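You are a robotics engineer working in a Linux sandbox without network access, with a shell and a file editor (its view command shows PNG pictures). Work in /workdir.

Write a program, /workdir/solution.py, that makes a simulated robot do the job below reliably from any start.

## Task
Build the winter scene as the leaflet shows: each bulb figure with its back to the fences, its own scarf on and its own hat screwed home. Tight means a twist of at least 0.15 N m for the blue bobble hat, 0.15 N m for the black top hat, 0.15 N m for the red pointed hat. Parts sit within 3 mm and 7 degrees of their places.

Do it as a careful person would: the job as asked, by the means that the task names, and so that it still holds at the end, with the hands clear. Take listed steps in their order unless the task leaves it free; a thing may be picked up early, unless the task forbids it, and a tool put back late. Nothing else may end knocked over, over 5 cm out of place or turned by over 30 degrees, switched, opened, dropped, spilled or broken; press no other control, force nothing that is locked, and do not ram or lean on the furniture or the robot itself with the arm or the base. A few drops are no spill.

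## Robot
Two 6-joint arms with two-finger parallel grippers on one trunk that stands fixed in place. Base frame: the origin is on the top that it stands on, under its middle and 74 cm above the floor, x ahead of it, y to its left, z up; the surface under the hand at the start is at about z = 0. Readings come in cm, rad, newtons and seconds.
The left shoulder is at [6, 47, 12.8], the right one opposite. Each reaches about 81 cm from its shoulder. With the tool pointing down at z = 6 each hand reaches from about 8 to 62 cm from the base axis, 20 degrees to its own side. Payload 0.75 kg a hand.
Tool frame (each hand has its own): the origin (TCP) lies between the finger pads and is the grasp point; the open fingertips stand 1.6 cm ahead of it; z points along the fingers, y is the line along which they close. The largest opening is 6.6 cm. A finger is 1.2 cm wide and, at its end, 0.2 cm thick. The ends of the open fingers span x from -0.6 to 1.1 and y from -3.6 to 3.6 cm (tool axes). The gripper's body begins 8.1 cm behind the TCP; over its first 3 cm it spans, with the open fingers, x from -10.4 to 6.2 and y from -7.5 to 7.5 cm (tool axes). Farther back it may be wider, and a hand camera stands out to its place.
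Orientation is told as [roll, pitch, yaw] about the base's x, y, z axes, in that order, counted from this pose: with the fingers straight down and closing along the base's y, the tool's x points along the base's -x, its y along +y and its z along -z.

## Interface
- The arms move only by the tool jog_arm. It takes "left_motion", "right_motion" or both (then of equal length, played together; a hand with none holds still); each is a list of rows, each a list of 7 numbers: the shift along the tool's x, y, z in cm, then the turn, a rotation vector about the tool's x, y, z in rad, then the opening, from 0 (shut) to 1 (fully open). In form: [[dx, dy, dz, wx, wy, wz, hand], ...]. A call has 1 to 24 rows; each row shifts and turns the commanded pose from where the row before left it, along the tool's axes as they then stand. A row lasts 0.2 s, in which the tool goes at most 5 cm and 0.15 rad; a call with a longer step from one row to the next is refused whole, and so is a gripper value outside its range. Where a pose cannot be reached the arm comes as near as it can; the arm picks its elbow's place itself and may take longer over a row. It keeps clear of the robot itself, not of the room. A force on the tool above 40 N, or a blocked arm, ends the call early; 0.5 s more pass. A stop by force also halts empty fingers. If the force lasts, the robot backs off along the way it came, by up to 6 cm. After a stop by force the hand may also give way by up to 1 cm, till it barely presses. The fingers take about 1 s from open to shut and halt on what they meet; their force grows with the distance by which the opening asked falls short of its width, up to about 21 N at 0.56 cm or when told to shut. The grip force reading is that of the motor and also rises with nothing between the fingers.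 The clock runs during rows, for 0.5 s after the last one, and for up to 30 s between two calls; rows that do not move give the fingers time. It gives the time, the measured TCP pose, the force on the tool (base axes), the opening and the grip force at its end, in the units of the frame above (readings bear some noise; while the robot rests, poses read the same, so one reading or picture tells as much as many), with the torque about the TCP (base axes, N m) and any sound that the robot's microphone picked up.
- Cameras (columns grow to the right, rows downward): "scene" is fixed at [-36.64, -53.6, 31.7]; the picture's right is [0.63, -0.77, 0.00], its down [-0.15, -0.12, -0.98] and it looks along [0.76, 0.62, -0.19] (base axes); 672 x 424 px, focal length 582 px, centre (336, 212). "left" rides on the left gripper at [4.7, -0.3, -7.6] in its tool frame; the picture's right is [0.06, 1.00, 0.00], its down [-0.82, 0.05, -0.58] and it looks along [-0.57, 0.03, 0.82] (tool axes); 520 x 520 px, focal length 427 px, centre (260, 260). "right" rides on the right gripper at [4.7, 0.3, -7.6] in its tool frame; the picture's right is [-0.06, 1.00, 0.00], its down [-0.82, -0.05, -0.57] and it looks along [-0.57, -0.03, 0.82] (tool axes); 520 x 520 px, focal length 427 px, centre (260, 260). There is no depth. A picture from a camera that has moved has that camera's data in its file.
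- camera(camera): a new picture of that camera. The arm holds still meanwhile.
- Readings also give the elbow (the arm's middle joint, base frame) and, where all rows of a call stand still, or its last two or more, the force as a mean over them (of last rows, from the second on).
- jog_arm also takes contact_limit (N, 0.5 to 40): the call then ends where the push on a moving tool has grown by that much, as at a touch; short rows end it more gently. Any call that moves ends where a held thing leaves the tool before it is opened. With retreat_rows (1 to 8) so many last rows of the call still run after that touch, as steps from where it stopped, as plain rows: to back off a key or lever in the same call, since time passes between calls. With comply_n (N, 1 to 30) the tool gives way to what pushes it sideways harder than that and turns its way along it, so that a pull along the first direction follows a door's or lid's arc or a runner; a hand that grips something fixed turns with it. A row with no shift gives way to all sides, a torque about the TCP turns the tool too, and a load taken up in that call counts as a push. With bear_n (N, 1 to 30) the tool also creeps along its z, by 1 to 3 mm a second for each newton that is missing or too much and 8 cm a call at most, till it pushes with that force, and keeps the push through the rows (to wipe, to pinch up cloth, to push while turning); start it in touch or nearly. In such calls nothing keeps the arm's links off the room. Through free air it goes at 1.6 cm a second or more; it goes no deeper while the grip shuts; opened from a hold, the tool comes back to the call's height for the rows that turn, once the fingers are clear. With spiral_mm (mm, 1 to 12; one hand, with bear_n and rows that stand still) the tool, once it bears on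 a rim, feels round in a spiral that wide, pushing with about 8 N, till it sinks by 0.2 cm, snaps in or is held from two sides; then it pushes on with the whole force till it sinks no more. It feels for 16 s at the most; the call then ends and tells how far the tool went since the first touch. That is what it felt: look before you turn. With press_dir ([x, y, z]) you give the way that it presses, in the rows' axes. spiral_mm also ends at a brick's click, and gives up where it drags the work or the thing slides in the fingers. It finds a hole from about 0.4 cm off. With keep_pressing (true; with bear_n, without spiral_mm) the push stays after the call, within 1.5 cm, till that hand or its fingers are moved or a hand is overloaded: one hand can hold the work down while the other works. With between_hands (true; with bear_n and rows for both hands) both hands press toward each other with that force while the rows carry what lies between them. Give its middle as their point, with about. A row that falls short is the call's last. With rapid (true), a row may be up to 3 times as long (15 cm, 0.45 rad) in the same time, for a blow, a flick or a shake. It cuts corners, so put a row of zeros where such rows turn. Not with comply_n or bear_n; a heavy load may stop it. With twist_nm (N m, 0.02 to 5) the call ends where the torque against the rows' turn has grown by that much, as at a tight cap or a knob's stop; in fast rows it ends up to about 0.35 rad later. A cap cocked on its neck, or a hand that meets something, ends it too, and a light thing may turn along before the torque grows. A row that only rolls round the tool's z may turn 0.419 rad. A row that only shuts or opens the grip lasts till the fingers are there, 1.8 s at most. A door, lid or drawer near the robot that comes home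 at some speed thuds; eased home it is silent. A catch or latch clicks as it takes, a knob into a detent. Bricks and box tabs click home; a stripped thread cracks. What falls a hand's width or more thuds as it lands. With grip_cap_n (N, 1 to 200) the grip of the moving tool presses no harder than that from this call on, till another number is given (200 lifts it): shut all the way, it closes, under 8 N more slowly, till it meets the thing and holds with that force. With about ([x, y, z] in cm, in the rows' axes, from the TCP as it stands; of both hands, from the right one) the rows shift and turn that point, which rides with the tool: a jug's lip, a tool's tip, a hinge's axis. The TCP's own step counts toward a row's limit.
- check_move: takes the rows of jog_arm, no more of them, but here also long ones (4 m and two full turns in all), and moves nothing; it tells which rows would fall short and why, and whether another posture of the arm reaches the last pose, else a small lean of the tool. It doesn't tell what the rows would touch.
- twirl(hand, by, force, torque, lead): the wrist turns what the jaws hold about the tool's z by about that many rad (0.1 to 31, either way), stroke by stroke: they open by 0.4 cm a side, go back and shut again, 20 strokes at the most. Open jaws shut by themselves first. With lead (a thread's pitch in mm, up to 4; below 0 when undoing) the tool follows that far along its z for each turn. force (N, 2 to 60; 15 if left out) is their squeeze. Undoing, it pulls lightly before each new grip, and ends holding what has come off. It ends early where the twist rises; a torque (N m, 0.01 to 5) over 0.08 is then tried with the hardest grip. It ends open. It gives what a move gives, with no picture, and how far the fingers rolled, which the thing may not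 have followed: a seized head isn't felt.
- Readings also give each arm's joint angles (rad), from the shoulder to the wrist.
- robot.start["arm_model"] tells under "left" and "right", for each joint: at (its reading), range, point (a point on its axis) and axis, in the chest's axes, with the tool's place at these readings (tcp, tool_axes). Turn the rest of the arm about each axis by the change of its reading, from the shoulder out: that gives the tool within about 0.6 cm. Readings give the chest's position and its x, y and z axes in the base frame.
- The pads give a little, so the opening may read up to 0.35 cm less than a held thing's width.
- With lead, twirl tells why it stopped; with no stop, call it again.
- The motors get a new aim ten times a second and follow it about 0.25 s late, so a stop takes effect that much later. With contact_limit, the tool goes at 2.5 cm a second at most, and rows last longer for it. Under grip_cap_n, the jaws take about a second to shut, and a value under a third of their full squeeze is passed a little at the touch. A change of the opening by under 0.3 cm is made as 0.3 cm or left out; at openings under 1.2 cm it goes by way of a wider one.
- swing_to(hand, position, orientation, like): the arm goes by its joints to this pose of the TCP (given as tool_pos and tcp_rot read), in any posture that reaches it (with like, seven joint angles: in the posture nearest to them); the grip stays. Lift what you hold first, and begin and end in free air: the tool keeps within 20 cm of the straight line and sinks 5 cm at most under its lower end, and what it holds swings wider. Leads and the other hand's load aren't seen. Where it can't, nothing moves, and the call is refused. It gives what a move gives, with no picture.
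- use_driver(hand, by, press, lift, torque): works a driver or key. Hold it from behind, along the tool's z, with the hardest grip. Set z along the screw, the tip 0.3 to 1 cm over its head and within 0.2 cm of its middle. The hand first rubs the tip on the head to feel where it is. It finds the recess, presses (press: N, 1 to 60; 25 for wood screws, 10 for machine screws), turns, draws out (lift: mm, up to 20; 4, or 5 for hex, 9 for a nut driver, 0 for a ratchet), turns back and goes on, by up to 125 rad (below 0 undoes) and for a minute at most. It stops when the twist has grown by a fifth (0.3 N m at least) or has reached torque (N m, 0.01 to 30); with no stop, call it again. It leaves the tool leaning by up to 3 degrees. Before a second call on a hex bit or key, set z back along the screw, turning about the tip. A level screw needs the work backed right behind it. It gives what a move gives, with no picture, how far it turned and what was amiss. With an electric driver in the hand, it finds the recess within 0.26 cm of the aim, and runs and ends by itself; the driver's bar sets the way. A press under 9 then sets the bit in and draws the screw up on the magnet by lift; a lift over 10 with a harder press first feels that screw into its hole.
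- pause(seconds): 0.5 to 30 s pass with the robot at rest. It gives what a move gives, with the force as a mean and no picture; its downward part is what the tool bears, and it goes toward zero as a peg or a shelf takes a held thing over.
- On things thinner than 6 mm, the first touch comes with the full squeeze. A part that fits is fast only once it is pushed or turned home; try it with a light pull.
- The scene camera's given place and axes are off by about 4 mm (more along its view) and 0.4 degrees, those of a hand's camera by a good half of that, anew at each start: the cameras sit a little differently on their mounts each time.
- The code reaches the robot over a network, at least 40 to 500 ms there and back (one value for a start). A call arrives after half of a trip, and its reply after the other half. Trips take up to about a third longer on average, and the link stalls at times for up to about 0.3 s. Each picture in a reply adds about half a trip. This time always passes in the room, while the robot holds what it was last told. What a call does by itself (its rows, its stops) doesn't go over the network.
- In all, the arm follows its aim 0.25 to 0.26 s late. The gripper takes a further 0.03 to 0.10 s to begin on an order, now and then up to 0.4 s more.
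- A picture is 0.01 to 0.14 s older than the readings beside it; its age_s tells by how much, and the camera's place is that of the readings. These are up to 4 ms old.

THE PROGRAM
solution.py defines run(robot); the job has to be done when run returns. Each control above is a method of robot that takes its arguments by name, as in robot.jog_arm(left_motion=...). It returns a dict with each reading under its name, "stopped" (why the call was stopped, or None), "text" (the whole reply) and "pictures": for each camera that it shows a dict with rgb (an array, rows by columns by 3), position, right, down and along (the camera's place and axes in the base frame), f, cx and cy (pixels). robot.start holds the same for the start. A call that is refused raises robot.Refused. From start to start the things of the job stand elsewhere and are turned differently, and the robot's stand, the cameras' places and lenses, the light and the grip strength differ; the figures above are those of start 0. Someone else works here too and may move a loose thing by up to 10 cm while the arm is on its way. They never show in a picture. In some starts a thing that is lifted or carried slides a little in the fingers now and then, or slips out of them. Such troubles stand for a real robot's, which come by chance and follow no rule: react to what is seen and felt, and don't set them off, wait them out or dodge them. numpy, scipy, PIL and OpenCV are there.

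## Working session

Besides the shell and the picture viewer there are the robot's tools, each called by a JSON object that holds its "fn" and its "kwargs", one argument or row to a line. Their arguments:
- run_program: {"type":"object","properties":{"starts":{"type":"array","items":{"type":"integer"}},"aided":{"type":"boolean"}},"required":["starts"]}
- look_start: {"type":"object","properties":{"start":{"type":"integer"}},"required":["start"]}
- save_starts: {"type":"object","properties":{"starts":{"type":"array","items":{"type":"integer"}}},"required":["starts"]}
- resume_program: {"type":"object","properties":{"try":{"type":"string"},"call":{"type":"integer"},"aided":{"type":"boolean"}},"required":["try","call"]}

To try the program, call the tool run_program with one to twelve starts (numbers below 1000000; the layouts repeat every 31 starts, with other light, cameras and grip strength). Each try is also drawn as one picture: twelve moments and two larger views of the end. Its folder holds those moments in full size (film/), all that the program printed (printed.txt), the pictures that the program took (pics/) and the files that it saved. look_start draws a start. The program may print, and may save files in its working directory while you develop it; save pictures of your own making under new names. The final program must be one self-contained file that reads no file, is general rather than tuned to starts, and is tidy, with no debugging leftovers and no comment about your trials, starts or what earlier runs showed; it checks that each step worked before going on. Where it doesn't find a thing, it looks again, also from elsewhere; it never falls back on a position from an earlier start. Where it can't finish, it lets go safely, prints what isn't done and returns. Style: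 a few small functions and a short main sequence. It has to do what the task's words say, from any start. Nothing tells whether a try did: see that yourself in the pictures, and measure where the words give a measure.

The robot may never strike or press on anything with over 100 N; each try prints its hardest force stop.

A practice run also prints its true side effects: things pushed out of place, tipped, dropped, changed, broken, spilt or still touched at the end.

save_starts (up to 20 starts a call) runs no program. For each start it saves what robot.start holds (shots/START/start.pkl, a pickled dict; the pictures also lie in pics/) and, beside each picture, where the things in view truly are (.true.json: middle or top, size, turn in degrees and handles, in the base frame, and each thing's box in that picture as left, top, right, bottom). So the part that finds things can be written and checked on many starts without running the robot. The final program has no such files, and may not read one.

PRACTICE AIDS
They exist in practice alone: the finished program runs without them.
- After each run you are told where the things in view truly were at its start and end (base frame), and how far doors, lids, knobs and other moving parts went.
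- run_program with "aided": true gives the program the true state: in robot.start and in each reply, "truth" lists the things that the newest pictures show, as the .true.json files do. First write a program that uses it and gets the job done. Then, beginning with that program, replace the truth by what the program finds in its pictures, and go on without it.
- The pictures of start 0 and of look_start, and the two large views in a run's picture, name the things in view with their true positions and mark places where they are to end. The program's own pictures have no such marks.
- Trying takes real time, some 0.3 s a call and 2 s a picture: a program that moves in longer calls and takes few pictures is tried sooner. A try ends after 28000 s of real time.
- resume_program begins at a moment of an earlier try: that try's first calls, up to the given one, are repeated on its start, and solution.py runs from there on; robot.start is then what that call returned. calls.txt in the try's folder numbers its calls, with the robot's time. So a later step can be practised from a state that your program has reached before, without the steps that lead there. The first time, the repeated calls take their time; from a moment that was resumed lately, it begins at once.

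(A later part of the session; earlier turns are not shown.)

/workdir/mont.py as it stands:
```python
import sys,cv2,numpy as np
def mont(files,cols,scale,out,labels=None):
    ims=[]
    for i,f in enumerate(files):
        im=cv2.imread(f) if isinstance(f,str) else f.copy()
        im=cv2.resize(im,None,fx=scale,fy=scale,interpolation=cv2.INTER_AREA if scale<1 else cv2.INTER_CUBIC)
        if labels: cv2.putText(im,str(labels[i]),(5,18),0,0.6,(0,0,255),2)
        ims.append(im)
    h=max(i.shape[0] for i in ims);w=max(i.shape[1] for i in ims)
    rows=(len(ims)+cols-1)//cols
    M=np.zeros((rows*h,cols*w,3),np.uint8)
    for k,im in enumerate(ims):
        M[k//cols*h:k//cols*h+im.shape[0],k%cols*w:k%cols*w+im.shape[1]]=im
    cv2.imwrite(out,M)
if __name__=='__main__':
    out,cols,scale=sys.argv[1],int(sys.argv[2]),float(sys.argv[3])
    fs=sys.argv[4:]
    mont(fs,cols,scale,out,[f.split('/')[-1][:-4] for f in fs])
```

```bash
cd /workdir && ls && wc -l src/*.py exp/*.py dev.py && cat build.sh && cat src/a_geom.py src/b_shapes.py
```

```text
build.sh
cal
data
dev.py
exp
keep_grip
mont.py
pics
runs
shots
solution.py
src
start0
tab.py
tab2.py
v
  160 src/a_geom.py
  162 src/b_shapes.py
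   70 src/c_models.py
  125 src/d_arm.py
  191 src/e_view.py
  114 src/f_move.py
   39 exp/base0.py
   65 exp/base1.py
   25 exp/c1.py
    7 exp/dbg.py
   11 exp/e1.py
   51 exp/e2.py
   15 exp/e3.py
   10 exp/e4.py
   13 exp/e5.py
   45 exp/emod.py
   68 exp/h.py
    4 exp/o1.py
   26 exp/o2.py
   13 exp/o3.py
    5 exp/o4.py
   22 exp/o5.py
   13 exp/o6.py
   77 exp/pfit.py
   20 exp/rect.py
   28 exp/t1.py
   55 exp/t2.py
   30 exp/t3.py
   39 exp/t4.py
   62 exp/t_close.py
   18 exp/t_fr.py
   88 dev.py
 1671 total
#!/bin/bash
# usage: build.sh [dev files...]  -> solution.py
cd /workdir; cat src/[a-y]_*.py "$@" > solution.py; python3 -c "import ast;ast.parse(open('solution.py').read())"; wc -l solution.py
"""Builds the winter scene: figures, scarves, hats, fences and trees, in the leaflet's order.

Lengths are in cm and angles in rad. A pose is a 4 x 4 matrix; a part's own z is its upright axis.
"""
import itertools
from dataclasses import dataclass, field

import cv2
import numpy as np
from scipy.optimize import least_squares
from scipy.spatial import ConvexHull
from scipy.spatial.transform import Rotation

DEG = np.pi / 180
UP = np.array([0.0, 0.0, 1.0])
FINGERS_DOWN = np.diag([-1.0, 1.0, -1.0])
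WAIST_LIMIT = 1.335  # farther round, the arm meets the trunk


class Trouble(Exception):
    """A step did not work; the caller looks again and retries, or gives up safely."""


# ---------------------------------------------------------------- geometry

def rot_x(a):
    c, s = np.cos(a), np.sin(a)
    return np.array([[1.0, 0, 0], [0, c, -s], [0, s, c]])


def rot_y(a):
    c, s = np.cos(a), np.sin(a)
    return np.array([[c, 0, s], [0, 1.0, 0], [-s, 0, c]])


def rot_z(a):
    c, s = np.cos(a), np.sin(a)
    return np.array([[c, -s, 0], [s, c, 0], [0, 0, 1.0]])


def rot(vector):
    return cv2.Rodrigues(np.array(vector, float))[0]


def rot_vector(R):
    return Rotation.from_matrix(R).as_rotvec()


def pose(R=np.eye(3), p=(0, 0, 0)):
    T = np.eye(4)
    T[:3, :3], T[:3, 3] = R, p
    return T


def shift(x=0.0, y=0.0, z=0.0):
    return pose(p=(x, y, z))


def inv(T):
    return pose(T[:3, :3].T, -T[:3, :3].T @ T[:3, 3])


def carry(T, points):
    """Points given in the frame T, told in the frame that T is given in."""
    return np.asarray(points) @ T[:3, :3].T + T[:3, 3]


def nudged(T, step):
    """T after a small turn (step[:3]) and shift (step[3:]) in its own axes."""
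    return T @ pose(rot(step[:3]), step[3:])


def step_between(A, B):
    D = inv(A) @ B
    return np.r_[rot_vector(D[:3, :3]), D[:3, 3]]


def unit(v):
    return v / np.maximum(np.linalg.norm(v, axis=-1, keepdims=True), 1e-9)


def length(v):
    return np.linalg.norm(v, axis=-1)


def wrap(angle, period=2 * np.pi):
    return (angle + period / 2) % period - period / 2


def heading(T):
    return np.arctan2(T[1, 0], T[0, 0])


def lean(T):
    return np.arccos(np.clip(T[2, 2], -1, 1))


def grid(*axes):
    return np.stack(np.meshgrid(*axes, indexing="ij"), -1).reshape(-1, len(axes))


def axes_along(direction):
    """Axes whose z has this direction."""
    z = unit(direction)
    return rot_z(np.arctan2(z[1], z[0])) @ rot_y(np.arccos(np.clip(z[2], -1, 1)))


def hand_axes(yaw, pitch=0.0, roll=0.0):
    """Tool axes; with a negative pitch the fingers point out along the yaw."""
    return rot_z(yaw) @ rot_y(pitch) @ rot_x(roll) @ FINGERS_DOWN


class Chain:
    """Kinematics of one arm: waist, shoulder, elbow and a wrist whose three axes meet.

    Joint angles are the motors' readings; offsets and stand tell how the true arm differs from them.
    """

    def __init__(self, model, chest):
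        points, at = np.array(model["point"]), model["at"]
        upper = points[3] - points[1]
        self.sign = model["axis"][0][2]
        self.shoulder = points[1] + chest
        self.upper, self.fore = length(upper), length(points[5] - points[3])
        self.hand = length(model["tcp"] - points[5])
        self.crook = np.arctan2(length(upper[:2]), upper[2]) * np.sign(upper[0]) - at[1]
        self.low, self.high = np.delete(model["range"], 2, axis=0).T
        self.low[0], self.high[0] = -WAIST_LIMIT, WAIST_LIMIT
        self.offsets, self.stand = np.zeros(6), shift(*self.shoulder)

    def links(self, q):
        """Elbow, wrist and tool pose."""
        q = q + self.offsets
        waist = self.stand[:3, :3] @ rot_z(self.sign * q[0])
        elbow = self.stand[:3, 3] + waist @ rot_y(q[1] + self.crook)[:, 2] * self.upper
        fore = waist @ rot_y(q[1] + q[2])
        wrist = elbow + fore[:, 2] * self.fore
        R = fore @ rot_z(self.sign * q[3]) @ rot_y(q[4]) @ rot_z(self.sign * q[5])
        return elbow, wrist, pose(R, wrist + R[:, 2] * self.hand)

    def tool(self, q):
        return self.links(q)[2]

    def solve(self, T):
        """Joint angles for a tool pose, with the elbow up and the wrist bent downward."""
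        T = inv(self.stand) @ T
        w = T[:3, 3] - T[:3, 2] * self.hand
        cos = (w @ w - self.upper ** 2 - self.fore ** 2) / (2 * self.upper * self.fore)
        bend = np.arccos(min(max(cos, -1), 1))
        tip = np.arctan2(np.hypot(w[0], w[1]), w[2])
        tip -= np.arctan2(self.fore * np.sin(bend), self.upper + self.fore * np.cos(bend))
        waist = np.arctan2(w[1], w[0])
        M = (rot_z(waist) @ rot_y(tip + bend)).T @ T[:3, :3]
        return wrap(np.array([self.sign * waist, tip - self.crook, bend + self.crook,
                              self.sign * np.arctan2(M[1, 2], M[0, 2]), np.arctan2(np.hypot(M[0, 2], M[1, 2]), M[2, 2]),
                              self.sign * np.arctan2(M[2, 1], -M[2, 0])]) - self.offsets)

    def slack(self, q):
        """How far the joints are from their ends, a straight elbow and a straight wrist."""
        return min((q - self.low).min(), (self.high - q).min(), q[2] - self.crook - 0.2, q[4] - 0.25)


# ---------------------------------------------------------------- shapes

PAINTS = ("bright", "table", "plaque", "wood", "brown", "stick", "white", "black", "metal", "skin",
          "leaf", "green", "red", "blue", "purple", "yellow")
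PAINT = {name: k for k, name in enumerate(PAINTS)}


def thinned(points, spacing):
    """Indices of points that lie about a spacing apart."""
    cells = np.floor(points / spacing + 0.37).astype(int) @ [1, 1009, 1009 ** 2]
    return np.unique(cells, return_index=True)[1]


class Lathe:
    """A turned solid. Its profile runs counterclockwise as (radius, z, paint of the stretch that follows)."""
    CELL = 0.04

    def __init__(self, profile, x=0.0):
        self.origin = np.array([x, 0.0, 0.0])
        corners = np.array([p[:2] for p in profile], float)
        rows = []
        for a, b, (*_, paint) in zip(corners, corners[1:], profile):
            normal = unit(np.array([b[1] - a[1], a[0] - b[0]]))
            for t in np.linspace(0, 1, 2 + int(length(b - a) / 0.25)):
                rows.append([*(a + (b - a) * t), *normal, PAINT[paint]])
        r, z, nr, nz, paint = np.array(rows).T[..., None]
        turn = np.linspace(0, 2 * np.pi, 49)
        self.points = np.stack([r * np.cos(turn), r * np.sin(turn), z + 0 * turn], -1) + self.origin
        self.normals = np.stack([nr * np.cos(turn), nr * np.sin(turn), nz + 0 * turn], -1)
        self.paints = (paint + 0 * turn).astype(int)
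        self.low = np.array([-corners[:, 0].max(), corners[:, 1].min()]) - 2
        mask = np.zeros(((corners.max(0) + 2 - self.low) / self.CELL).astype(int)[::-1], np.uint8)
        cv2.fillPoly(mask, [np.round((corners * [s, 1] - self.low) / self.CELL).astype(int) for s in (1, -1)], 1)
        outside, inside = (cv2.distanceTransform(m, cv2.DIST_L2, 0) for m in (1 - mask, mask))
        self.field = (outside - inside) * self.CELL

    def skin(self):
        return self.points.reshape(-1, 3), self.normals.reshape(-1, 3), self.paints.ravel()

    def distance(self, points):
        p = points - self.origin
        cell = (np.stack([np.hypot(p[..., 0], p[..., 1]), p[..., 2]], -1) - self.low) / self.CELL
        held = np.clip(cell, 0, np.array(self.field.shape[::-1]) - 1)
        k = np.round(held).astype(int)
        return self.field[k[..., 1], k[..., 0]] + 0.7 * length(cell - held) * self.CELL

    def outline(self, eye):
        facing = ((eye - self.points) * self.normals).sum(-1)
        found = []
        for a, b in ((np.s_[:-1], np.s_[1:]), (np.s_[:, :-1], np.s_[:, 1:])):
            turns = facing[a] * facing[b] < 0
            t = (facing[a][turns] / (facing[a][turns] - facing[b][turns]))[:, None]
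            mix = [v[a][turns] * (1 - t) + v[b][turns] * t for v in (self.points, self.normals)]
            found.append((mix[0], unit(mix[1]), np.where(facing[a] > 0, self.paints[a], self.paints[b])[turns]))
        return [np.concatenate(column) for column in zip(*found)]


class Block:
    """A convex solid with flat faces."""

    def __init__(self, corners, paint="black"):
        self.hull = hull = ConvexHull(corners)
        self.paint, self.planes = PAINT[paint], np.unique(hull.equations.round(6), axis=0)
        points, sides = [], []
        for face, (triangle, neighbours) in enumerate(zip(hull.simplices, hull.neighbors)):
            for k, other in enumerate(neighbours):
                pair = hull.equations[[face, other], :3]
                if other > face and pair[0] @ pair[1] < 0.999:
                    a, b = hull.points[np.delete(triangle, k)]
                    count = 1 + int(length(b - a) / 0.3)
                    points += [a + (b - a) * (i + 0.5) / count for i in range(count)]
                    sides += [pair] * count
        self.edges, self.sides = np.array(points), np.array(sides)

    def skin(self):
        points, normals = [], []
        for triangle, plane in zip(self.hull.points[self.hull.simplices], self.hull.equations):
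            count = 2 + int(length(triangle - triangle[[1, 2, 0]]).max() / 0.5)
            mix = grid(*[np.linspace(0, 1, count)] * 2)
            mix = mix[mix.sum(1) < 1.001]
            points.append(triangle[0] + mix @ (triangle[1:] - triangle[0]))
            normals.append(np.tile(plane[:3], (len(mix), 1)))
        points = np.concatenate(points)
        return points, np.concatenate(normals), np.full(len(points), self.paint)

    def distance(self, points):
        return (points @ self.planes[:, :3].T + self.planes[:, 3]).max(-1)

    def outline(self, eye):
        facing = ((eye - self.edges)[:, None] * self.sides).sum(-1)
        turns = facing.prod(1) < 0
        normals = (np.abs(facing[turns, ::-1, None]) * self.sides[turns]).sum(1)
        return self.edges[turns], unit(normals), np.full(turns.sum(), self.paint)


def box(x, y, z, paint="black"):
    """A block from its spans; a single number is a span of that much to either side."""
    return Block(grid(*[(-s, s) if np.isscalar(s) else s for s in (x, y, z)]), paint)


class Shape:
    """A rigid thing made of lathes and blocks."""

    def __init__(self, *solids, spacing=0.5):
        self.solids, self.spacing = solids, spacing
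        points, normals, paints = map(np.concatenate, zip(*(s.skin() for s in solids)))
        bare = np.flatnonzero(self.distance(points + 0.1 * normals) > 0)
        keep = bare[thinned(points[bare] + 0.4 * normals[bare] * spacing, spacing)]
        self.points, self.normals, self.paints = points[keep], normals[keep], paints[keep]
        self.middle = (points.min(0) + points.max(0)) / 2
        self.radius, self.half = length(points - self.middle).max(), np.ptp(points, axis=0) / 2

    def distance(self, points):
        """About how far the points are from the surface, negative inside."""
        return np.min([s.distance(points) for s in self.solids], 0)

    def outline(self, eye):
        """Points on the outline as seen from the eye, normals across the line of sight, and paints."""
        points, normals, paints = map(np.concatenate, zip(*(s.outline(eye) for s in self.solids)))
        keep = thinned(points + 0.1 * normals, self.spacing / 2)
        return points[keep], normals[keep], paints[keep]


class PlaqueShape(Shape):
    """The plaque; its outline is the rim of its top face and of its pockets and holes."""
    TOP = 1.8
    POCKETS = ((-9, -2.8), (0, -2.8), (9, -2.8))
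    FENCE_HOLES = ((-7.7, 5), (-1.7, 5), (1.7, 5), (7.7, 5))
    TREE_HOLES = ((-12.5, 4), (12.5, 4))

    def __init__(self):
        super().__init__(box(15, 7, (0, self.TOP), "plaque"), spacing=2)
        rims = [self.square((0, 0), (14.98, 6.98), 0.8, 1)] + [self.square(c, (1.44, 1.44), 0.45, -1) for c in self.POCKETS]
        around = np.array([rot_z(a)[:2, 0] for a in np.arange(10) * np.pi / 5])
        for holes, radius in ((self.FENCE_HOLES, 0.275), (self.TREE_HOLES, 0.405)):
            rims += [(c + radius * around, -around) for c in holes]
        points, outward = map(np.concatenate, zip(*rims))
        self.rim = np.c_[points, np.full(len(points), self.TOP)]
        self.outward = np.c_[outward, np.zeros(len(points))]
        self.outer = np.arange(len(points)) < len(rims[0][0])

    @staticmethod
    def square(centre, half, step, sign):
        points, normals = [], []
        for axis, side in itertools.product((0, 1), (-1, 1)):
            normal, along, span = side * np.eye(2)[axis], np.eye(2)[1 - axis], half[1 - axis] - 0.3
            for s in np.linspace(-span, span, int(2 * span / step)):
                points.append(centre + normal * half[axis] + along * s)
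                normals.append(sign * normal)
        return np.array(points), np.array(normals)

    def outline(self, eye):
        rays = eye - self.rim
        crisp = ~self.outer | ((rays * self.outward).sum(1) < 0)
        normals = unit(np.cross(rays, np.cross(self.outward, UP)))
        normals *= np.sign((normals * self.outward).sum(1, keepdims=True))
        return self.rim[crisp], normals[crisp], np.full(crisp.sum(), PAINT["bright"])


PLAQUE = PlaqueShape()
```

```bash
cd /workdir && cat src/c_models.py src/d_arm.py
```

```text
def finger(side):
    tip = grid((-0.12, 0.82), (0, 0.12), (1.6,))
    root = grid((-3.3, 2.4), (0.3, 2.6), (-4.3, -7.6))
    return Block(np.r_[tip, root] * [1, side, 1])


FINGERS = [Shape(finger(side), spacing=0.6) for side in (-1, 1)]
HAND = Shape(box(2.8, 7.5, (-10.3, -7.6)), box((2.8, 6.3), 1.4, (-10, -7.2)), box((-10.6, -2.8), 2.6, (-14, -9.3)),
             box(2.8, 3.2, (-23, -10.3)), spacing=1.2)
LIMB = Shape(Lathe([(0, -3, "black"), (3.8, -2, "black"), (3.8, 32, "black"), (0, 33.5, "black")]), spacing=3)
TRUNK = Shape(Lathe([(0, 0, "metal"), (6, 0, "metal"), (6, 12, "blue"), (3, 14, "blue"), (3, 40, "blue"), (0, 40, "blue")]),
              spacing=3)


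def hand_pieces(tool, width):
    """The hand's shapes with their poses."""
    return [(HAND, tool)] + [(shape, tool @ shift(y=side * width / 2)) for shape, side in zip(FINGERS, (-1, 1))]


def arc(radius, z, first, last, paint, count=6):
    """A stretch of a ball's profile, between two latitudes in degrees."""
    return [(radius * np.cos(a), z + radius * np.sin(a), paint) for a in np.linspace(first, last, count) * DEG]


def bulb(body, face):
    glass = arc(3.0, 4.4, -62, 30, body, 12) + [(2.2, 6.5, body), (1.85, 7.15, face), (1.5, 8.0, face), (1.28, 9.0, face)]
    cap = [(1.25, 9.45, "metal"), (1.27, 11.1, "black"), (0.9, 11.4, "black"), (0, 11.5, "black")]
    return Shape(Lathe([(0, 1.4, "white"), (1.4, 1.4, "white")] + glass + cap), box(1.34, 1.34, (0, 1.4), "brown"))


def tree():
    profile = [(0, 0, "brown"), (0.3, 0, "brown"), (0.37, 0.1, "brown"), (0.37, 2.8, "leaf")]
    for r, z in ((2, 2.8), (2, 3.8), (1.1, 5), (1.55, 5), (1.55, 6), (0.8, 7.15), (1.1, 7.15), (1.1, 8.15), (0, 9.8)):
        profile.append((r, z, "leaf"))
    return Shape(Lathe(profile), spacing=0.4)


def fence():
    post = [(r, z, "stick") for r, z in ((0, 0), (0.15, 0), (0.235, 0.1), (0.235, 5.6), (0.15, 5.7), (0, 5.7))]
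    picket = np.r_[grid((-0.5, 0.5), (-0.22, 0.22), (1.65, 5.7)), grid((0,), (-0.22, 0.22), (6.4,))]
    rails = [box(3.9, y, z, "stick") for y in ((-0.4, -0.22), (0.22, 0.4)) for z in ((2.2, 3.1), (4.3, 5.2))]
    return Shape(*rails, *(Lathe(post, x) for x in (-3, 3)), *(Block(picket + [x, 0, 0], "stick") for x in (-1.6, 0, 1.6)),
                 spacing=0.4)


def scarf(paint):
    section = (2.2, 0), (2.7, 0), (2.84, 0.25), (2.84, 0.75), (2.7, 1), (2.2, 1), (2.08, 0.75), (2.08, 0.25), (2.2, 0)
    return Shape(Lathe([(r, z, paint) for r, z in section]), spacing=0.4)


def hat(brim, body, crown):
    inside = [(0, 2.1, body), (1.37, 2.1, body), (1.37, 0.3, brim), (1.5, 0, brim)]
    return Shape(Lathe(inside + [(2.1, 0, brim), (2.1, 0.4, brim)] + crown), spacing=0.4)


def board(*rails):
    return Shape(box(12, 13, (0, 0.8), "wood"), *(box(11, y, (0.8, z), "wood") for y, z in rails), spacing=1.5)


PENGUIN, SNOWMAN, ELF = bulb("black", "black"), bulb("white", "white"), bulb("green", "skin")
TREE, FENCE = tree(), fence()
BOBBLE_HAT = hat("white", "blue", [(1.7, 0.4, "blue"), (1.7, 2.35, "blue"), (1.5, 2.9, "blue"), (0.9, 3.35, "blue")]
                 + arc(0.6, 4.0, -60, 90, "white"))
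TOP_HAT = hat("black", "black", [(1.72, 0.4, "red"), (1.72, 1.1, "black"), (1.7, 3.4, "black"), (0, 3.4, "black")])
POINTED_HAT = hat("white", "red", [(1.7, 0.4, "red"), (1.7, 2.35, "red")] + arc(0.6, 5.6, -60, 90, "white"))
FIGURE_BOARD = board(((4.5, 9.5), 2.3), ((-3.2, -0.8), 2.3), ((-10.2, -7.8), 2.3))
HAT_BOARD = board(((-7.8, -7.0), 1.5), ((-5.0, -4.2), 1.5))
LEAFLET = Shape(Block(grid((-21, 21), (-9.6, 9.6), (0,)).tolist() + [(x, 2, 26.5) for x in (-21, 21)], "white"), spacing=2.5)


# ---------------------------------------------------------------- arm

OPENING = 6.6
FRICTION_LAG = np.array([0.3, 0.55, 0.6, 0.25, 0.25, 0.45]) * DEG
ERROR_SPREAD = np.r_[np.array([0.8, 0.3, 0.35, 3, 1.5, 3.5, 0.17, 0.17, 0.17]) * DEG, 0.17, 0.17, 0.17,
                     0.3 * DEG, 0.3 * DEG, 0.3, 0.3, 0.1]


class Arm:
    """One arm. Its aim and readings are in the motors' terms; all other poses are true ones, that is, calibrated."""

    def __init__(self, robot, side):
        self.robot, self.side, self.reply = robot, side, robot.start
        self.motors, self.chain = (Chain(robot.start["arm_model"][side], np.array(robot.start["chest position"]))
                                   for _ in range(2))
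        self.mount = self.lens = inv(self.read_pose()) @ camera_pose(robot.start["pictures"][side])
        self.errors = np.zeros(len(ERROR_SPREAD))
        self.sag, self.way = np.zeros(6), np.zeros(6)
        self.aim, self.opening = self.read_pose(), min(self.width, OPENING)
        self.load = self.grip = None

    def read(self, name):
        return np.array(self.reply[f"{self.side}_{name}"])

    def read_pose(self):
        return pose(Rotation.from_euler("xyz", self.read("tcp_rot")).as_matrix() @ FINGERS_DOWN,
                    self.read("tool_pos"))

    @property
    def width(self):
        return float(self.read("grip_width"))

    @property
    def q(self):
        return self.motors.solve(self.read_pose())

    @property
    def tool(self):
        return self.chain.tool(self.q)

    def assume(self, errors):
        """Takes these joint offsets and errors of the camera's mount and of the arm's stand as true."""
        self.errors, self.chain.offsets, self.lens = errors, errors[:6], nudged(self.mount, errors[6:12])
        self.chain.stand = nudged(shift(*self.chain.shoulder), np.insert(errors[12:], 2, 0))

    def reach(self, T):
        """Joint angles for a tool pose, or None where the arm does not get there with ease."""
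        q = self.chain.solve(T)
        return q if self.chain.slack(q) > 0.04 else None

    def pieces(self, q=None, width=None):
        """The shapes and poses of the hand, the limbs and what the hand holds."""
        elbow, wrist, tool = self.chain.links(self.q if q is None else q)
        limbs = [(LIMB, pose(axes_along(b - a), a)) for a, b in ((self.chain.shoulder, elbow), (elbow, wrist))]
        load = [(self.load.shape, tool @ self.grip)] if self.load else []
        return hand_pieces(tool, self.width if width is None else width) + limbs + load

    def jog(self, steps, **options):
        """Plays steps of the aim (turn, shift); returns whether they all ran as asked."""
        for first in range(0, len(steps), 24):
            part = steps[first:first + 24]
            rows = [[*map(float, s[3:]), *map(float, s[:3]), self.opening / OPENING] for s in part]
            self.reply = self.robot.jog_arm(**{f"{self.side}_motion": rows}, **options)
            for step in part:
                self.aim = nudged(self.aim, step)
            if self.reply["stopped"] or "out of reach" in self.reply["text"]:
                self.forget_aim()
                return False
        return True

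    def forget_aim(self):
        self.aim = self.read_pose()
        self.sag, self.way = np.zeros(6), np.zeros(6)

    def steps_through(self, aims, pace):
        """Row steps that take the aim through these joint angles, none longer than the pace."""
        steps, here = [], self.aim
        start = self.motors.solve(here)
        for end in aims:
            for count in itertools.count(1):
                poses = [here] + [self.motors.tool(start + (end - start) * (k + 1) / count) for k in range(count)]
                leg = np.array([step_between(a, b) for a, b in zip(poses, poses[1:])])
                if length(leg[:, :3]).max() < 0.145 and length(leg[:, 3:]).max() < pace:
                    break
            steps += list(leg)
            start, here = end, poses[-1]
        return steps

    def aim_for(self, q):
        """The aim that holds the joints at q: it leads by what friction and weight take."""
        return q + self.sag + self.way * FRICTION_LAG

    def follow(self, path, pace=3.5, still=0, **options):
        """Follows a path of joint angles."""
        before, aims = self.q, []
        for q in path:
            moving = np.abs(q - before) > 0.15 * DEG
            self.way = np.where(moving, np.sign(q - before), self.way)
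            aims.append(self.aim_for(q))
            before = np.where(moving, q, before)
        return self.jog(self.steps_through(aims, pace) + [np.zeros(6)] * still, **options)

    def settle(self, T, onward, within=0.05, point=(0, 0, 0)):
        """Creeps up to a pose, each joint from the side that suits the way on, until a point of the tool is there."""
        goal = self.chain.solve(T)
        self.way = np.where(self.chain.solve(onward) < goal, -1, 1)
        for _ in range(5):
            aim = self.aim_for(goal)
            back = self.way * (2 * FRICTION_LAG + 0.35 * DEG)
            if not self.jog(self.steps_through([aim - back * k for k in (1, 1, 0.45, 0.25, 0.1, 0, 0)], 3)):
                raise Trouble(f"the {self.side} arm was stopped")
            miss = step_between(self.tool @ shift(*point), T @ shift(*point))
            if length(miss[3:]) < within and length(miss[:3]) < within / 6:
                return
            self.sag += 0.85 * (goal - self.q)

    def set_opening(self, width, **options):
        self.opening = float(np.clip(width, 0, OPENING))
        self.jog([np.zeros(6)], **options)

    def picture(self):
        shot = self.robot.camera(camera=self.side)["pictures"][self.side]
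        return View(self, shot)
```

```bash
cd /workdir && cat src/e_view.py src/f_move.py
```

```text
# ---------------------------------------------------------------- pictures

def camera_pose(shot):
    axes = np.array([shot["right"], shot["down"], shot["along"]], float).T
    return pose(Rotation.from_matrix(axes).as_matrix(), shot["position"])


def sample(image, pixels, outside=np.nan):
    """The image's values at pixel positions of any shape."""
    flat = np.clip(pixels.reshape(-1, 2), -9, 9999).astype(np.float32)
    padded = np.pad(flat, ((0, -len(flat) % 1024 or 1024), (0, 0))).reshape(-1, 1024, 2)
    values = cv2.remap(image, padded, None, cv2.INTER_LINEAR, borderValue=(outside,) * 4)
    return values.reshape((-1,) + image.shape[2:])[:len(flat)].reshape(pixels.shape[:-1] + image.shape[2:])


def hidden(eye, points, pieces, margin=0.0):
    """Which of the points lie behind one of the (shape, pose) pieces."""
    covered = np.zeros(len(points), bool)
    rays, far = unit(eye - points), length(eye - points)
    for shape, T in pieces:
        to_middle = carry(T, shape.middle) - points
        along = (to_middle * rays).sum(1)
        near = (length(to_middle - along[:, None] * rays) < shape.radius + margin) & (along > -shape.radius) & ~covered
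        start, way = carry(inv(T), points[near]), rays[near] @ T[:3, :3]
        t = np.maximum(along[near] - shape.radius, 0.4)
        blocked = np.zeros(len(t), bool)
        for _ in range(14 if near.any() else 0):
            gap = shape.distance(start + way * t[:, None]) - margin
            blocked |= (gap < 0.02) & (t < far[near])
            t += np.maximum(gap, 0.25)
        covered[near] = blocked
    return covered


class View:
    """A hand camera's picture, with the calibrated pose that it was taken from."""

    def __init__(self, arm, shot):
        self.arm, self.width, self.rgb = arm, arm.width, shot["rgb"]
        self.f, self.centre = shot["f"], np.array([shot["cx"], shot["cy"]]) - 0.5
        self.q = arm.motors.solve(camera_pose(shot) @ inv(arm.mount))
        self.image = cv2.GaussianBlur(self.rgb.astype(np.float32), (0, 0), 0.7)
        self.paints = {PAINT["bright"]: 4 * np.log(self.image.mean(2) + 20)}
        self.place()
        self.free = self.beside_fingers()

    def place(self):
        self.tool = self.arm.chain.tool(self.q)
        self.pose = self.tool @ self.arm.lens

    @property
    def eye(self):
        return self.pose[:3, 3]

    def pixels(self, points):
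        c = (points - self.eye) @ self.pose[:3, :3]
        return self.f * c[..., :2] / np.maximum(c[..., 2:], 0.5) + self.centre

    def beside_fingers(self):
        """A mask that is 1 where the picture shows the room and not this hand's fingers."""
        near = np.zeros(self.rgb.shape[:2], np.uint8)
        for shape, T in hand_pieces(self.tool, self.width)[1:]:
            cv2.fillConvexPoly(near, cv2.convexHull(self.pixels(carry(T, shape.points)).astype(np.int32)), 1)
        dark = cv2.dilate(near, np.ones((31, 31))) & (self.image.max(2) < 0.6 * np.percentile(self.image, 75))
        return 1 - cv2.dilate(dark | cv2.erode(near, np.ones((31, 31))), np.ones((7, 7))).astype(np.float32)

    def paint(self, index):
        return self.paints[index]

    def find_edges(self, points, normals, paints, reach):
        """Looks for each outline point's edge within a reach of pixels.

        Returns how far outward it lies (pixels), the pixels to a cm there, and whether it was looked for and found.
        """
        across = (normals @ self.pose[:3, :3])[:, :2]
        scale = self.f / np.maximum((points - self.eye) @ self.pose[:3, 2], 0.5) / np.maximum(length(across), 0.2)
        s = np.arange(-reach - 2.5, reach + 2.6, 0.5)
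        line = self.pixels(points)[:, None] + unit(across)[:, None] * s[:, None]
        colour, free = np.nan_to_num(sample(self.image, line)), sample(self.free, line, 0) > 0.99
        like = np.zeros(line.shape[:2])
        for index in np.unique(paints):
            like[paints == index] = sample(self.paint(index), line[paints == index], 0)
        contrast = length(colour[:, 2:-6] - colour[:, 6:-2]) * (free[:, :-8] & free[:, 8:])
        score = contrast * np.clip(0.2 + like[:, :-8] - like[:, 8:], 0, 1) * np.exp(-0.5 * (s[4:-4] / reach) ** 2)
        peak = (contrast[:, 1:-1] >= contrast[:, :-2]) & (contrast[:, 1:-1] >= contrast[:, 2:])
        k, i = np.argmax(score[:, 1:-1] * peak, 1) + 1, np.arange(len(points))
        a, b, c = (contrast[i, k + d] for d in (-1, 0, 1))
        offset = s[4:-4][k] + 0.25 * np.clip((a - c) / np.minimum(a - 2 * b + c, -1e-6), -1, 1)
        looked = free[:, len(s) // 2 - 4] & free[:, len(s) // 2 + 4]
        return offset, scale, looked, looked & peak[i, k - 1] & (b > 10) & (score[i, k] > 1.5)


@dataclass
class Fit:
    pose: np.ndarray
    information: np.ndarray
    count: int
    support: float

    def good(self, count=30, support=0.55):
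        return self.count >= count and self.support >= support


def doubt(turn, move, tilt=None, height=None):
    """Information matrix of a pose's step for these standard deviations."""
    tilt, height = tilt or turn, height or move
    return np.diag(np.array([tilt, tilt, turn, move, move, height], float) ** -2)


def fit_outline(shape, guess, views, prior, others=(), reaches=(8, 6, 4, 3, 2, 2), start=None):
    """The pose near the guess at which the shape's outline lies on the pictures' edges."""
    T = guess if start is None else start
    for reach in reaches:
        rows, offsets, looked_for = [], [], 0
        for view in views:
            points, normals, paints = shape.outline(carry(inv(T), view.eye))
            world, outward = carry(T, points), normals @ T[:3, :3].T
            own = [] if shape is PLAQUE else [(shape, T)]
            shown = ~(hidden(view.eye, world + 0.12 * outward, own) | hidden(view.eye, world, others, 0.1))
            offset, scale, looked, found = view.find_edges(world[shown], outward[shown], paints[shown], reach)
            rows.append((np.c_[np.cross(points, normals), normals][shown] * scale[:, None])[found])
            offsets.append(offset[found])
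            looked_for += looked.sum()
        J, offsets = np.concatenate(rows), np.concatenate(offsets)
        step, back = np.zeros(6), step_between(T, guess)
        for soft in np.array([1.0, 0.5, 0.3, 0.25]) * reach:
            weight = 1 / (1 + ((offsets - J @ step) / soft) ** 2) ** 2 / (0.3 + 0.2 * reach) ** 2
            information = J.T @ (J * weight[:, None])
            step = np.linalg.solve(information + prior, J.T @ (weight * offsets) + prior @ back)
        T = nudged(T, step)
    count = int((np.abs(offsets - J @ step) < 1.2).sum())
    return Fit(T, information, count, count / max(looked_for, 1))


# ---------------------------------------------------------------- plaque and calibration

def search_plaque(view, near=None, spread=40.0):
    """The plaque's rough pose, from matching its rims against the picture as seen from above."""
    cell, centre = 0.3, np.array([32.0, 5.0]) if near is None else near[:2, 3]
    ticks = np.arange(-spread - 17, spread + 17, cell)
    floor = np.c_[grid(ticks, ticks) + centre, np.full(len(ticks) ** 2, PLAQUE.TOP)]
    light = np.where(view.free > 0, cv2.GaussianBlur(view.paint(PAINT["bright"]), (0, 0), 1.2), np.nan)
    top = sample(light.astype(np.float32), view.pixels(floor)).reshape(len(ticks), -1)
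    slope = np.nan_to_num(np.stack(np.gradient(top), -1))
    slope = cv2.GaussianBlur(slope / (length(slope)[..., None] + 0.12), (0, 0), 0.8).astype(np.float32)
    turns = np.arange(0, 360, 3) * DEG if near is None else heading(near) + np.arange(-12, 13, 2) * DEG
    best = (-np.inf,)
    for turn, scale in itertools.product(turns, (0.95, 1.0, 1.05)):
        template = np.zeros((119, 119, 2), np.float32)
        cells = np.round(scale * PLAQUE.rim @ rot_z(turn).T / cell).astype(int) + 59
        np.add.at(template, (cells[:, 0], cells[:, 1]), -(PLAQUE.outward @ rot_z(turn).T)[:, :2])
        _, score, _, (j, i) = cv2.minMaxLoc(cv2.matchTemplate(slope, template, cv2.TM_CCORR))
        best = max(best, (score, turn, scale, i + 59, j + 59))
    _, turn, scale, i, j = best
    middle = view.eye + (np.array([*(centre + ticks[[i, j]]), PLAQUE.TOP]) - view.eye) / scale
    return pose(rot_z(turn), middle - PLAQUE.TOP * UP)


def sight_plaque(view, near=None, others=()):
    """The plaque as this picture alone has it, looked for ever more widely; None if it is not seen."""
    loose = doubt(0.1, 2.0)
    for spread in (40,) if near is None else (0, 5, 40):
        guess = search_plaque(view, near if spread < 40 else None, spread) if spread else near
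        fit = fit_outline(PLAQUE, guess, [view], loose, others, (9, 7, 5, 4, 3, 2, 2))
        if fit.good(60, 0.75):
            return fit
    return None


def calibrate(arms, sightings, plaque):
    """Fits the arms' errors and the plaque's pose to sightings: (view, plaque in camera axes, information)."""
    noise = np.linalg.inv(doubt(0.02 * DEG, 0.025))
    weights = [np.linalg.cholesky(np.linalg.inv(0.5 * np.linalg.inv(info + doubt(0.1, 2.0)) + noise)).T
               for *_, info in sightings]
    spread = np.tile(ERROR_SPREAD, len(arms))

    def misses(x):
        for arm, errors in zip(arms, np.split(x[3:], len(arms))):
            arm.assume(errors)
        T = pose(rot_z(x[2]), (x[0], x[1], 0))
        for view, *_ in sightings:
            view.place()
        return np.concatenate([W @ step_between(view.pose @ seen, T) for (view, seen, _), W in zip(sightings, weights)]
                              + [x[3:] / spread])

    start = np.concatenate([plaque[:2, 3], [heading(plaque)]] + [arm.errors for arm in arms])
    x = least_squares(misses, start, x_scale=np.r_[1, 1, 0.03, spread], loss="soft_l1", f_scale=2.5, max_nfev=15).x
    each = length(misses(x)[:6 * len(sightings)].reshape(-1, 6))
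    return pose(rot_z(x[2]), (x[0], x[1], 0)), each


# ---------------------------------------------------------------- moving among things

def gap_between(moving, fixed, enough=5.0, floor=0.0):
    """The least distance from the moving pieces to the fixed ones and the floor, up to what is enough."""
    for shape, T in moving:
        middle = carry(T, shape.middle)
        near = [(s, S) for s, S in fixed if length(carry(S, s.middle) - middle) < s.radius + shape.radius + enough]
        points = carry(T, shape.points)
        enough = min(enough, points[:, 2].min() - (0 if shape is LIMB else floor))
        for other, S in near:
            local = (points - S[:3, 3]) @ S[:3, :3]
            local = local[(np.abs(local - other.middle) < other.half + max(enough, 0)).all(1)]
            enough = min(enough, other.distance(local).min(initial=enough))
    return enough


def straight(chain, A, B, step=1.0):
    """Joint angles along the straight way between two tool poses."""
    way = step_between(A, B)
    count = 1 + int(max(length(way[3:]) / step, length(way[:3]) / 0.1))
    return [chain.solve(nudged(A, way * (k + 1) / count)) for k in range(count)]


def joint_distance(a, b):
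    """About the longest way that a point of the hand travels between two postures."""
    return length((a - b) * [50, 50, 40, 22, 22, 11])


def route(arm, goal, obstacles, margin=2.5, height=11.0):
    """Postures that lead to the goal by free air: clear of the obstacles and well above the table."""
    ends = [arm.q, goal]
    rooms = [gap_between(arm.pieces(q), obstacles, margin, height - margin) for q in ends]

    def free(q):
        need = min(margin, *(room - 0.1 + 0.15 * joint_distance(q, end) for room, end in zip(rooms, ends)))
        return gap_between(arm.pieces(q), obstacles, margin, height - margin) >= need

    def open_way(a, b):
        shares = np.linspace(0, 1, 2 + int(joint_distance(a, b) / 2.5))[1:]
        return all(free(a + (b - a) * s) for s in np.random.default_rng(0).permutation(shares))

    def stops_near(q):
        """The posture itself, then ever more raised and drawn back ones that can be reached from it."""
        yield q
        T, inward = arm.chain.tool(q), unit(arm.chain.shoulder - arm.chain.tool(q)[:3, 3]) * [1, 1, 0]
        for up, back, tip in ((6, 0, 0), (6, 4, 0), (12, 5, 0), (12, 0, 0.4), (12, 12, 0), (20, 10, 0.4), (2, 12, 0), (25, 20, 0.5)):
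            stop = arm.reach(pose(rot(tip * np.cross(UP, inward)) @ T[:3, :3], T[:3, 3] + up * UP + back * inward))
            if stop is not None and open_way(q, stop):
                yield stop

    firsts, lasts = [], []
    for first, last in itertools.zip_longest(stops_near(ends[0]), stops_near(goal)):
        known = len(firsts), len(lasts)
        firsts += [] if first is None else [first]
        lasts += [] if last is None else [last]
        for (i, a), (j, b) in itertools.product(enumerate(firsts), enumerate(lasts)):
            if (i >= known[0] or j >= known[1]) and open_way(a, b):
                return [a] * (i > 0) + [b] * (j > 0) + [goal]
    return None


def travel(scene, arm, goal):
    """Takes the arm to a posture by free air; returns whether there was a way."""
    stops = route(arm, goal, scene.obstacles(arm))
    if stops is None:
        return False
    if not arm.follow([q for stop in stops for q in (stop, stop)], still=1):
        raise Trouble(f"the {arm.side} arm was stopped on its way")
    return True


def park(scene, arm):
    """Draws the arm back to its own side."""
    home = pose(hand_axes(0, -20 * DEG), (32, 0.95 * arm.chain.shoulder[1], 30))
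    if not travel(scene, arm, arm.chain.solve(home)):
        raise Trouble(f"the {arm.side} arm finds no way back")


def viewpoints(arm, target, distance):
    """Postures, with the camera's place, that have the target just clear of the fingertips."""
    sight = carry(arm.lens, distance * unit(np.array([0, -0.22, 1.0])))
    for yaw, pitch, roll in grid(np.arange(0, 360, 20), np.arange(-75, 76, 15), (-20, 0, 20)) * DEG:
        R = hand_axes(yaw, pitch, roll)
        T = pose(R, target - R @ sight)
        q = arm.reach(T)
        if q is not None:
            yield q, carry(T, arm.lens[:3, 3])


def look(scene, arm, points, distances=(30,), slope=60 * DEG, earlier=(), without=()):
    """Takes a picture of the points from a clear place, looking down at about the slope and unlike the earlier views."""
    points = np.atleast_2d(points)
    target, obstacles, options = points.mean(0), scene.obstacles(arm), []
    screens = scene.obstacles(arm, without)
    for rank, distance in enumerate(distances):
        for q, eye in viewpoints(arm, target, distance):
            way = unit(eye - target)
            likeness = sum(np.exp(-(length(way - unit(view.eye - target)) / 0.7) ** 2) for view in earlier)
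            cost = 2 * (np.arcsin(way[2]) - slope) ** 2 + 1.5 * likeness + 0.15 * rank + joint_distance(q, arm.q) / 300
            options.append((cost, q, eye))
    options.sort(key=lambda option: option[0])
    good = []
    for cost, q, eye in options:
        if len(good) > 3 and cost > sorted(c for c, _ in good)[3]:
            break
        covered = hidden(eye, points, screens).mean()
        if covered < 0.8 and gap_between(arm.pieces(q), obstacles, 2.5, 5) >= 2.5:
            good.append((cost + 3 * covered, q))
    for _, q in sorted(good, key=lambda option: option[0]):
        if travel(scene, arm, q):
            return scene.picture(arm)
    return None
```

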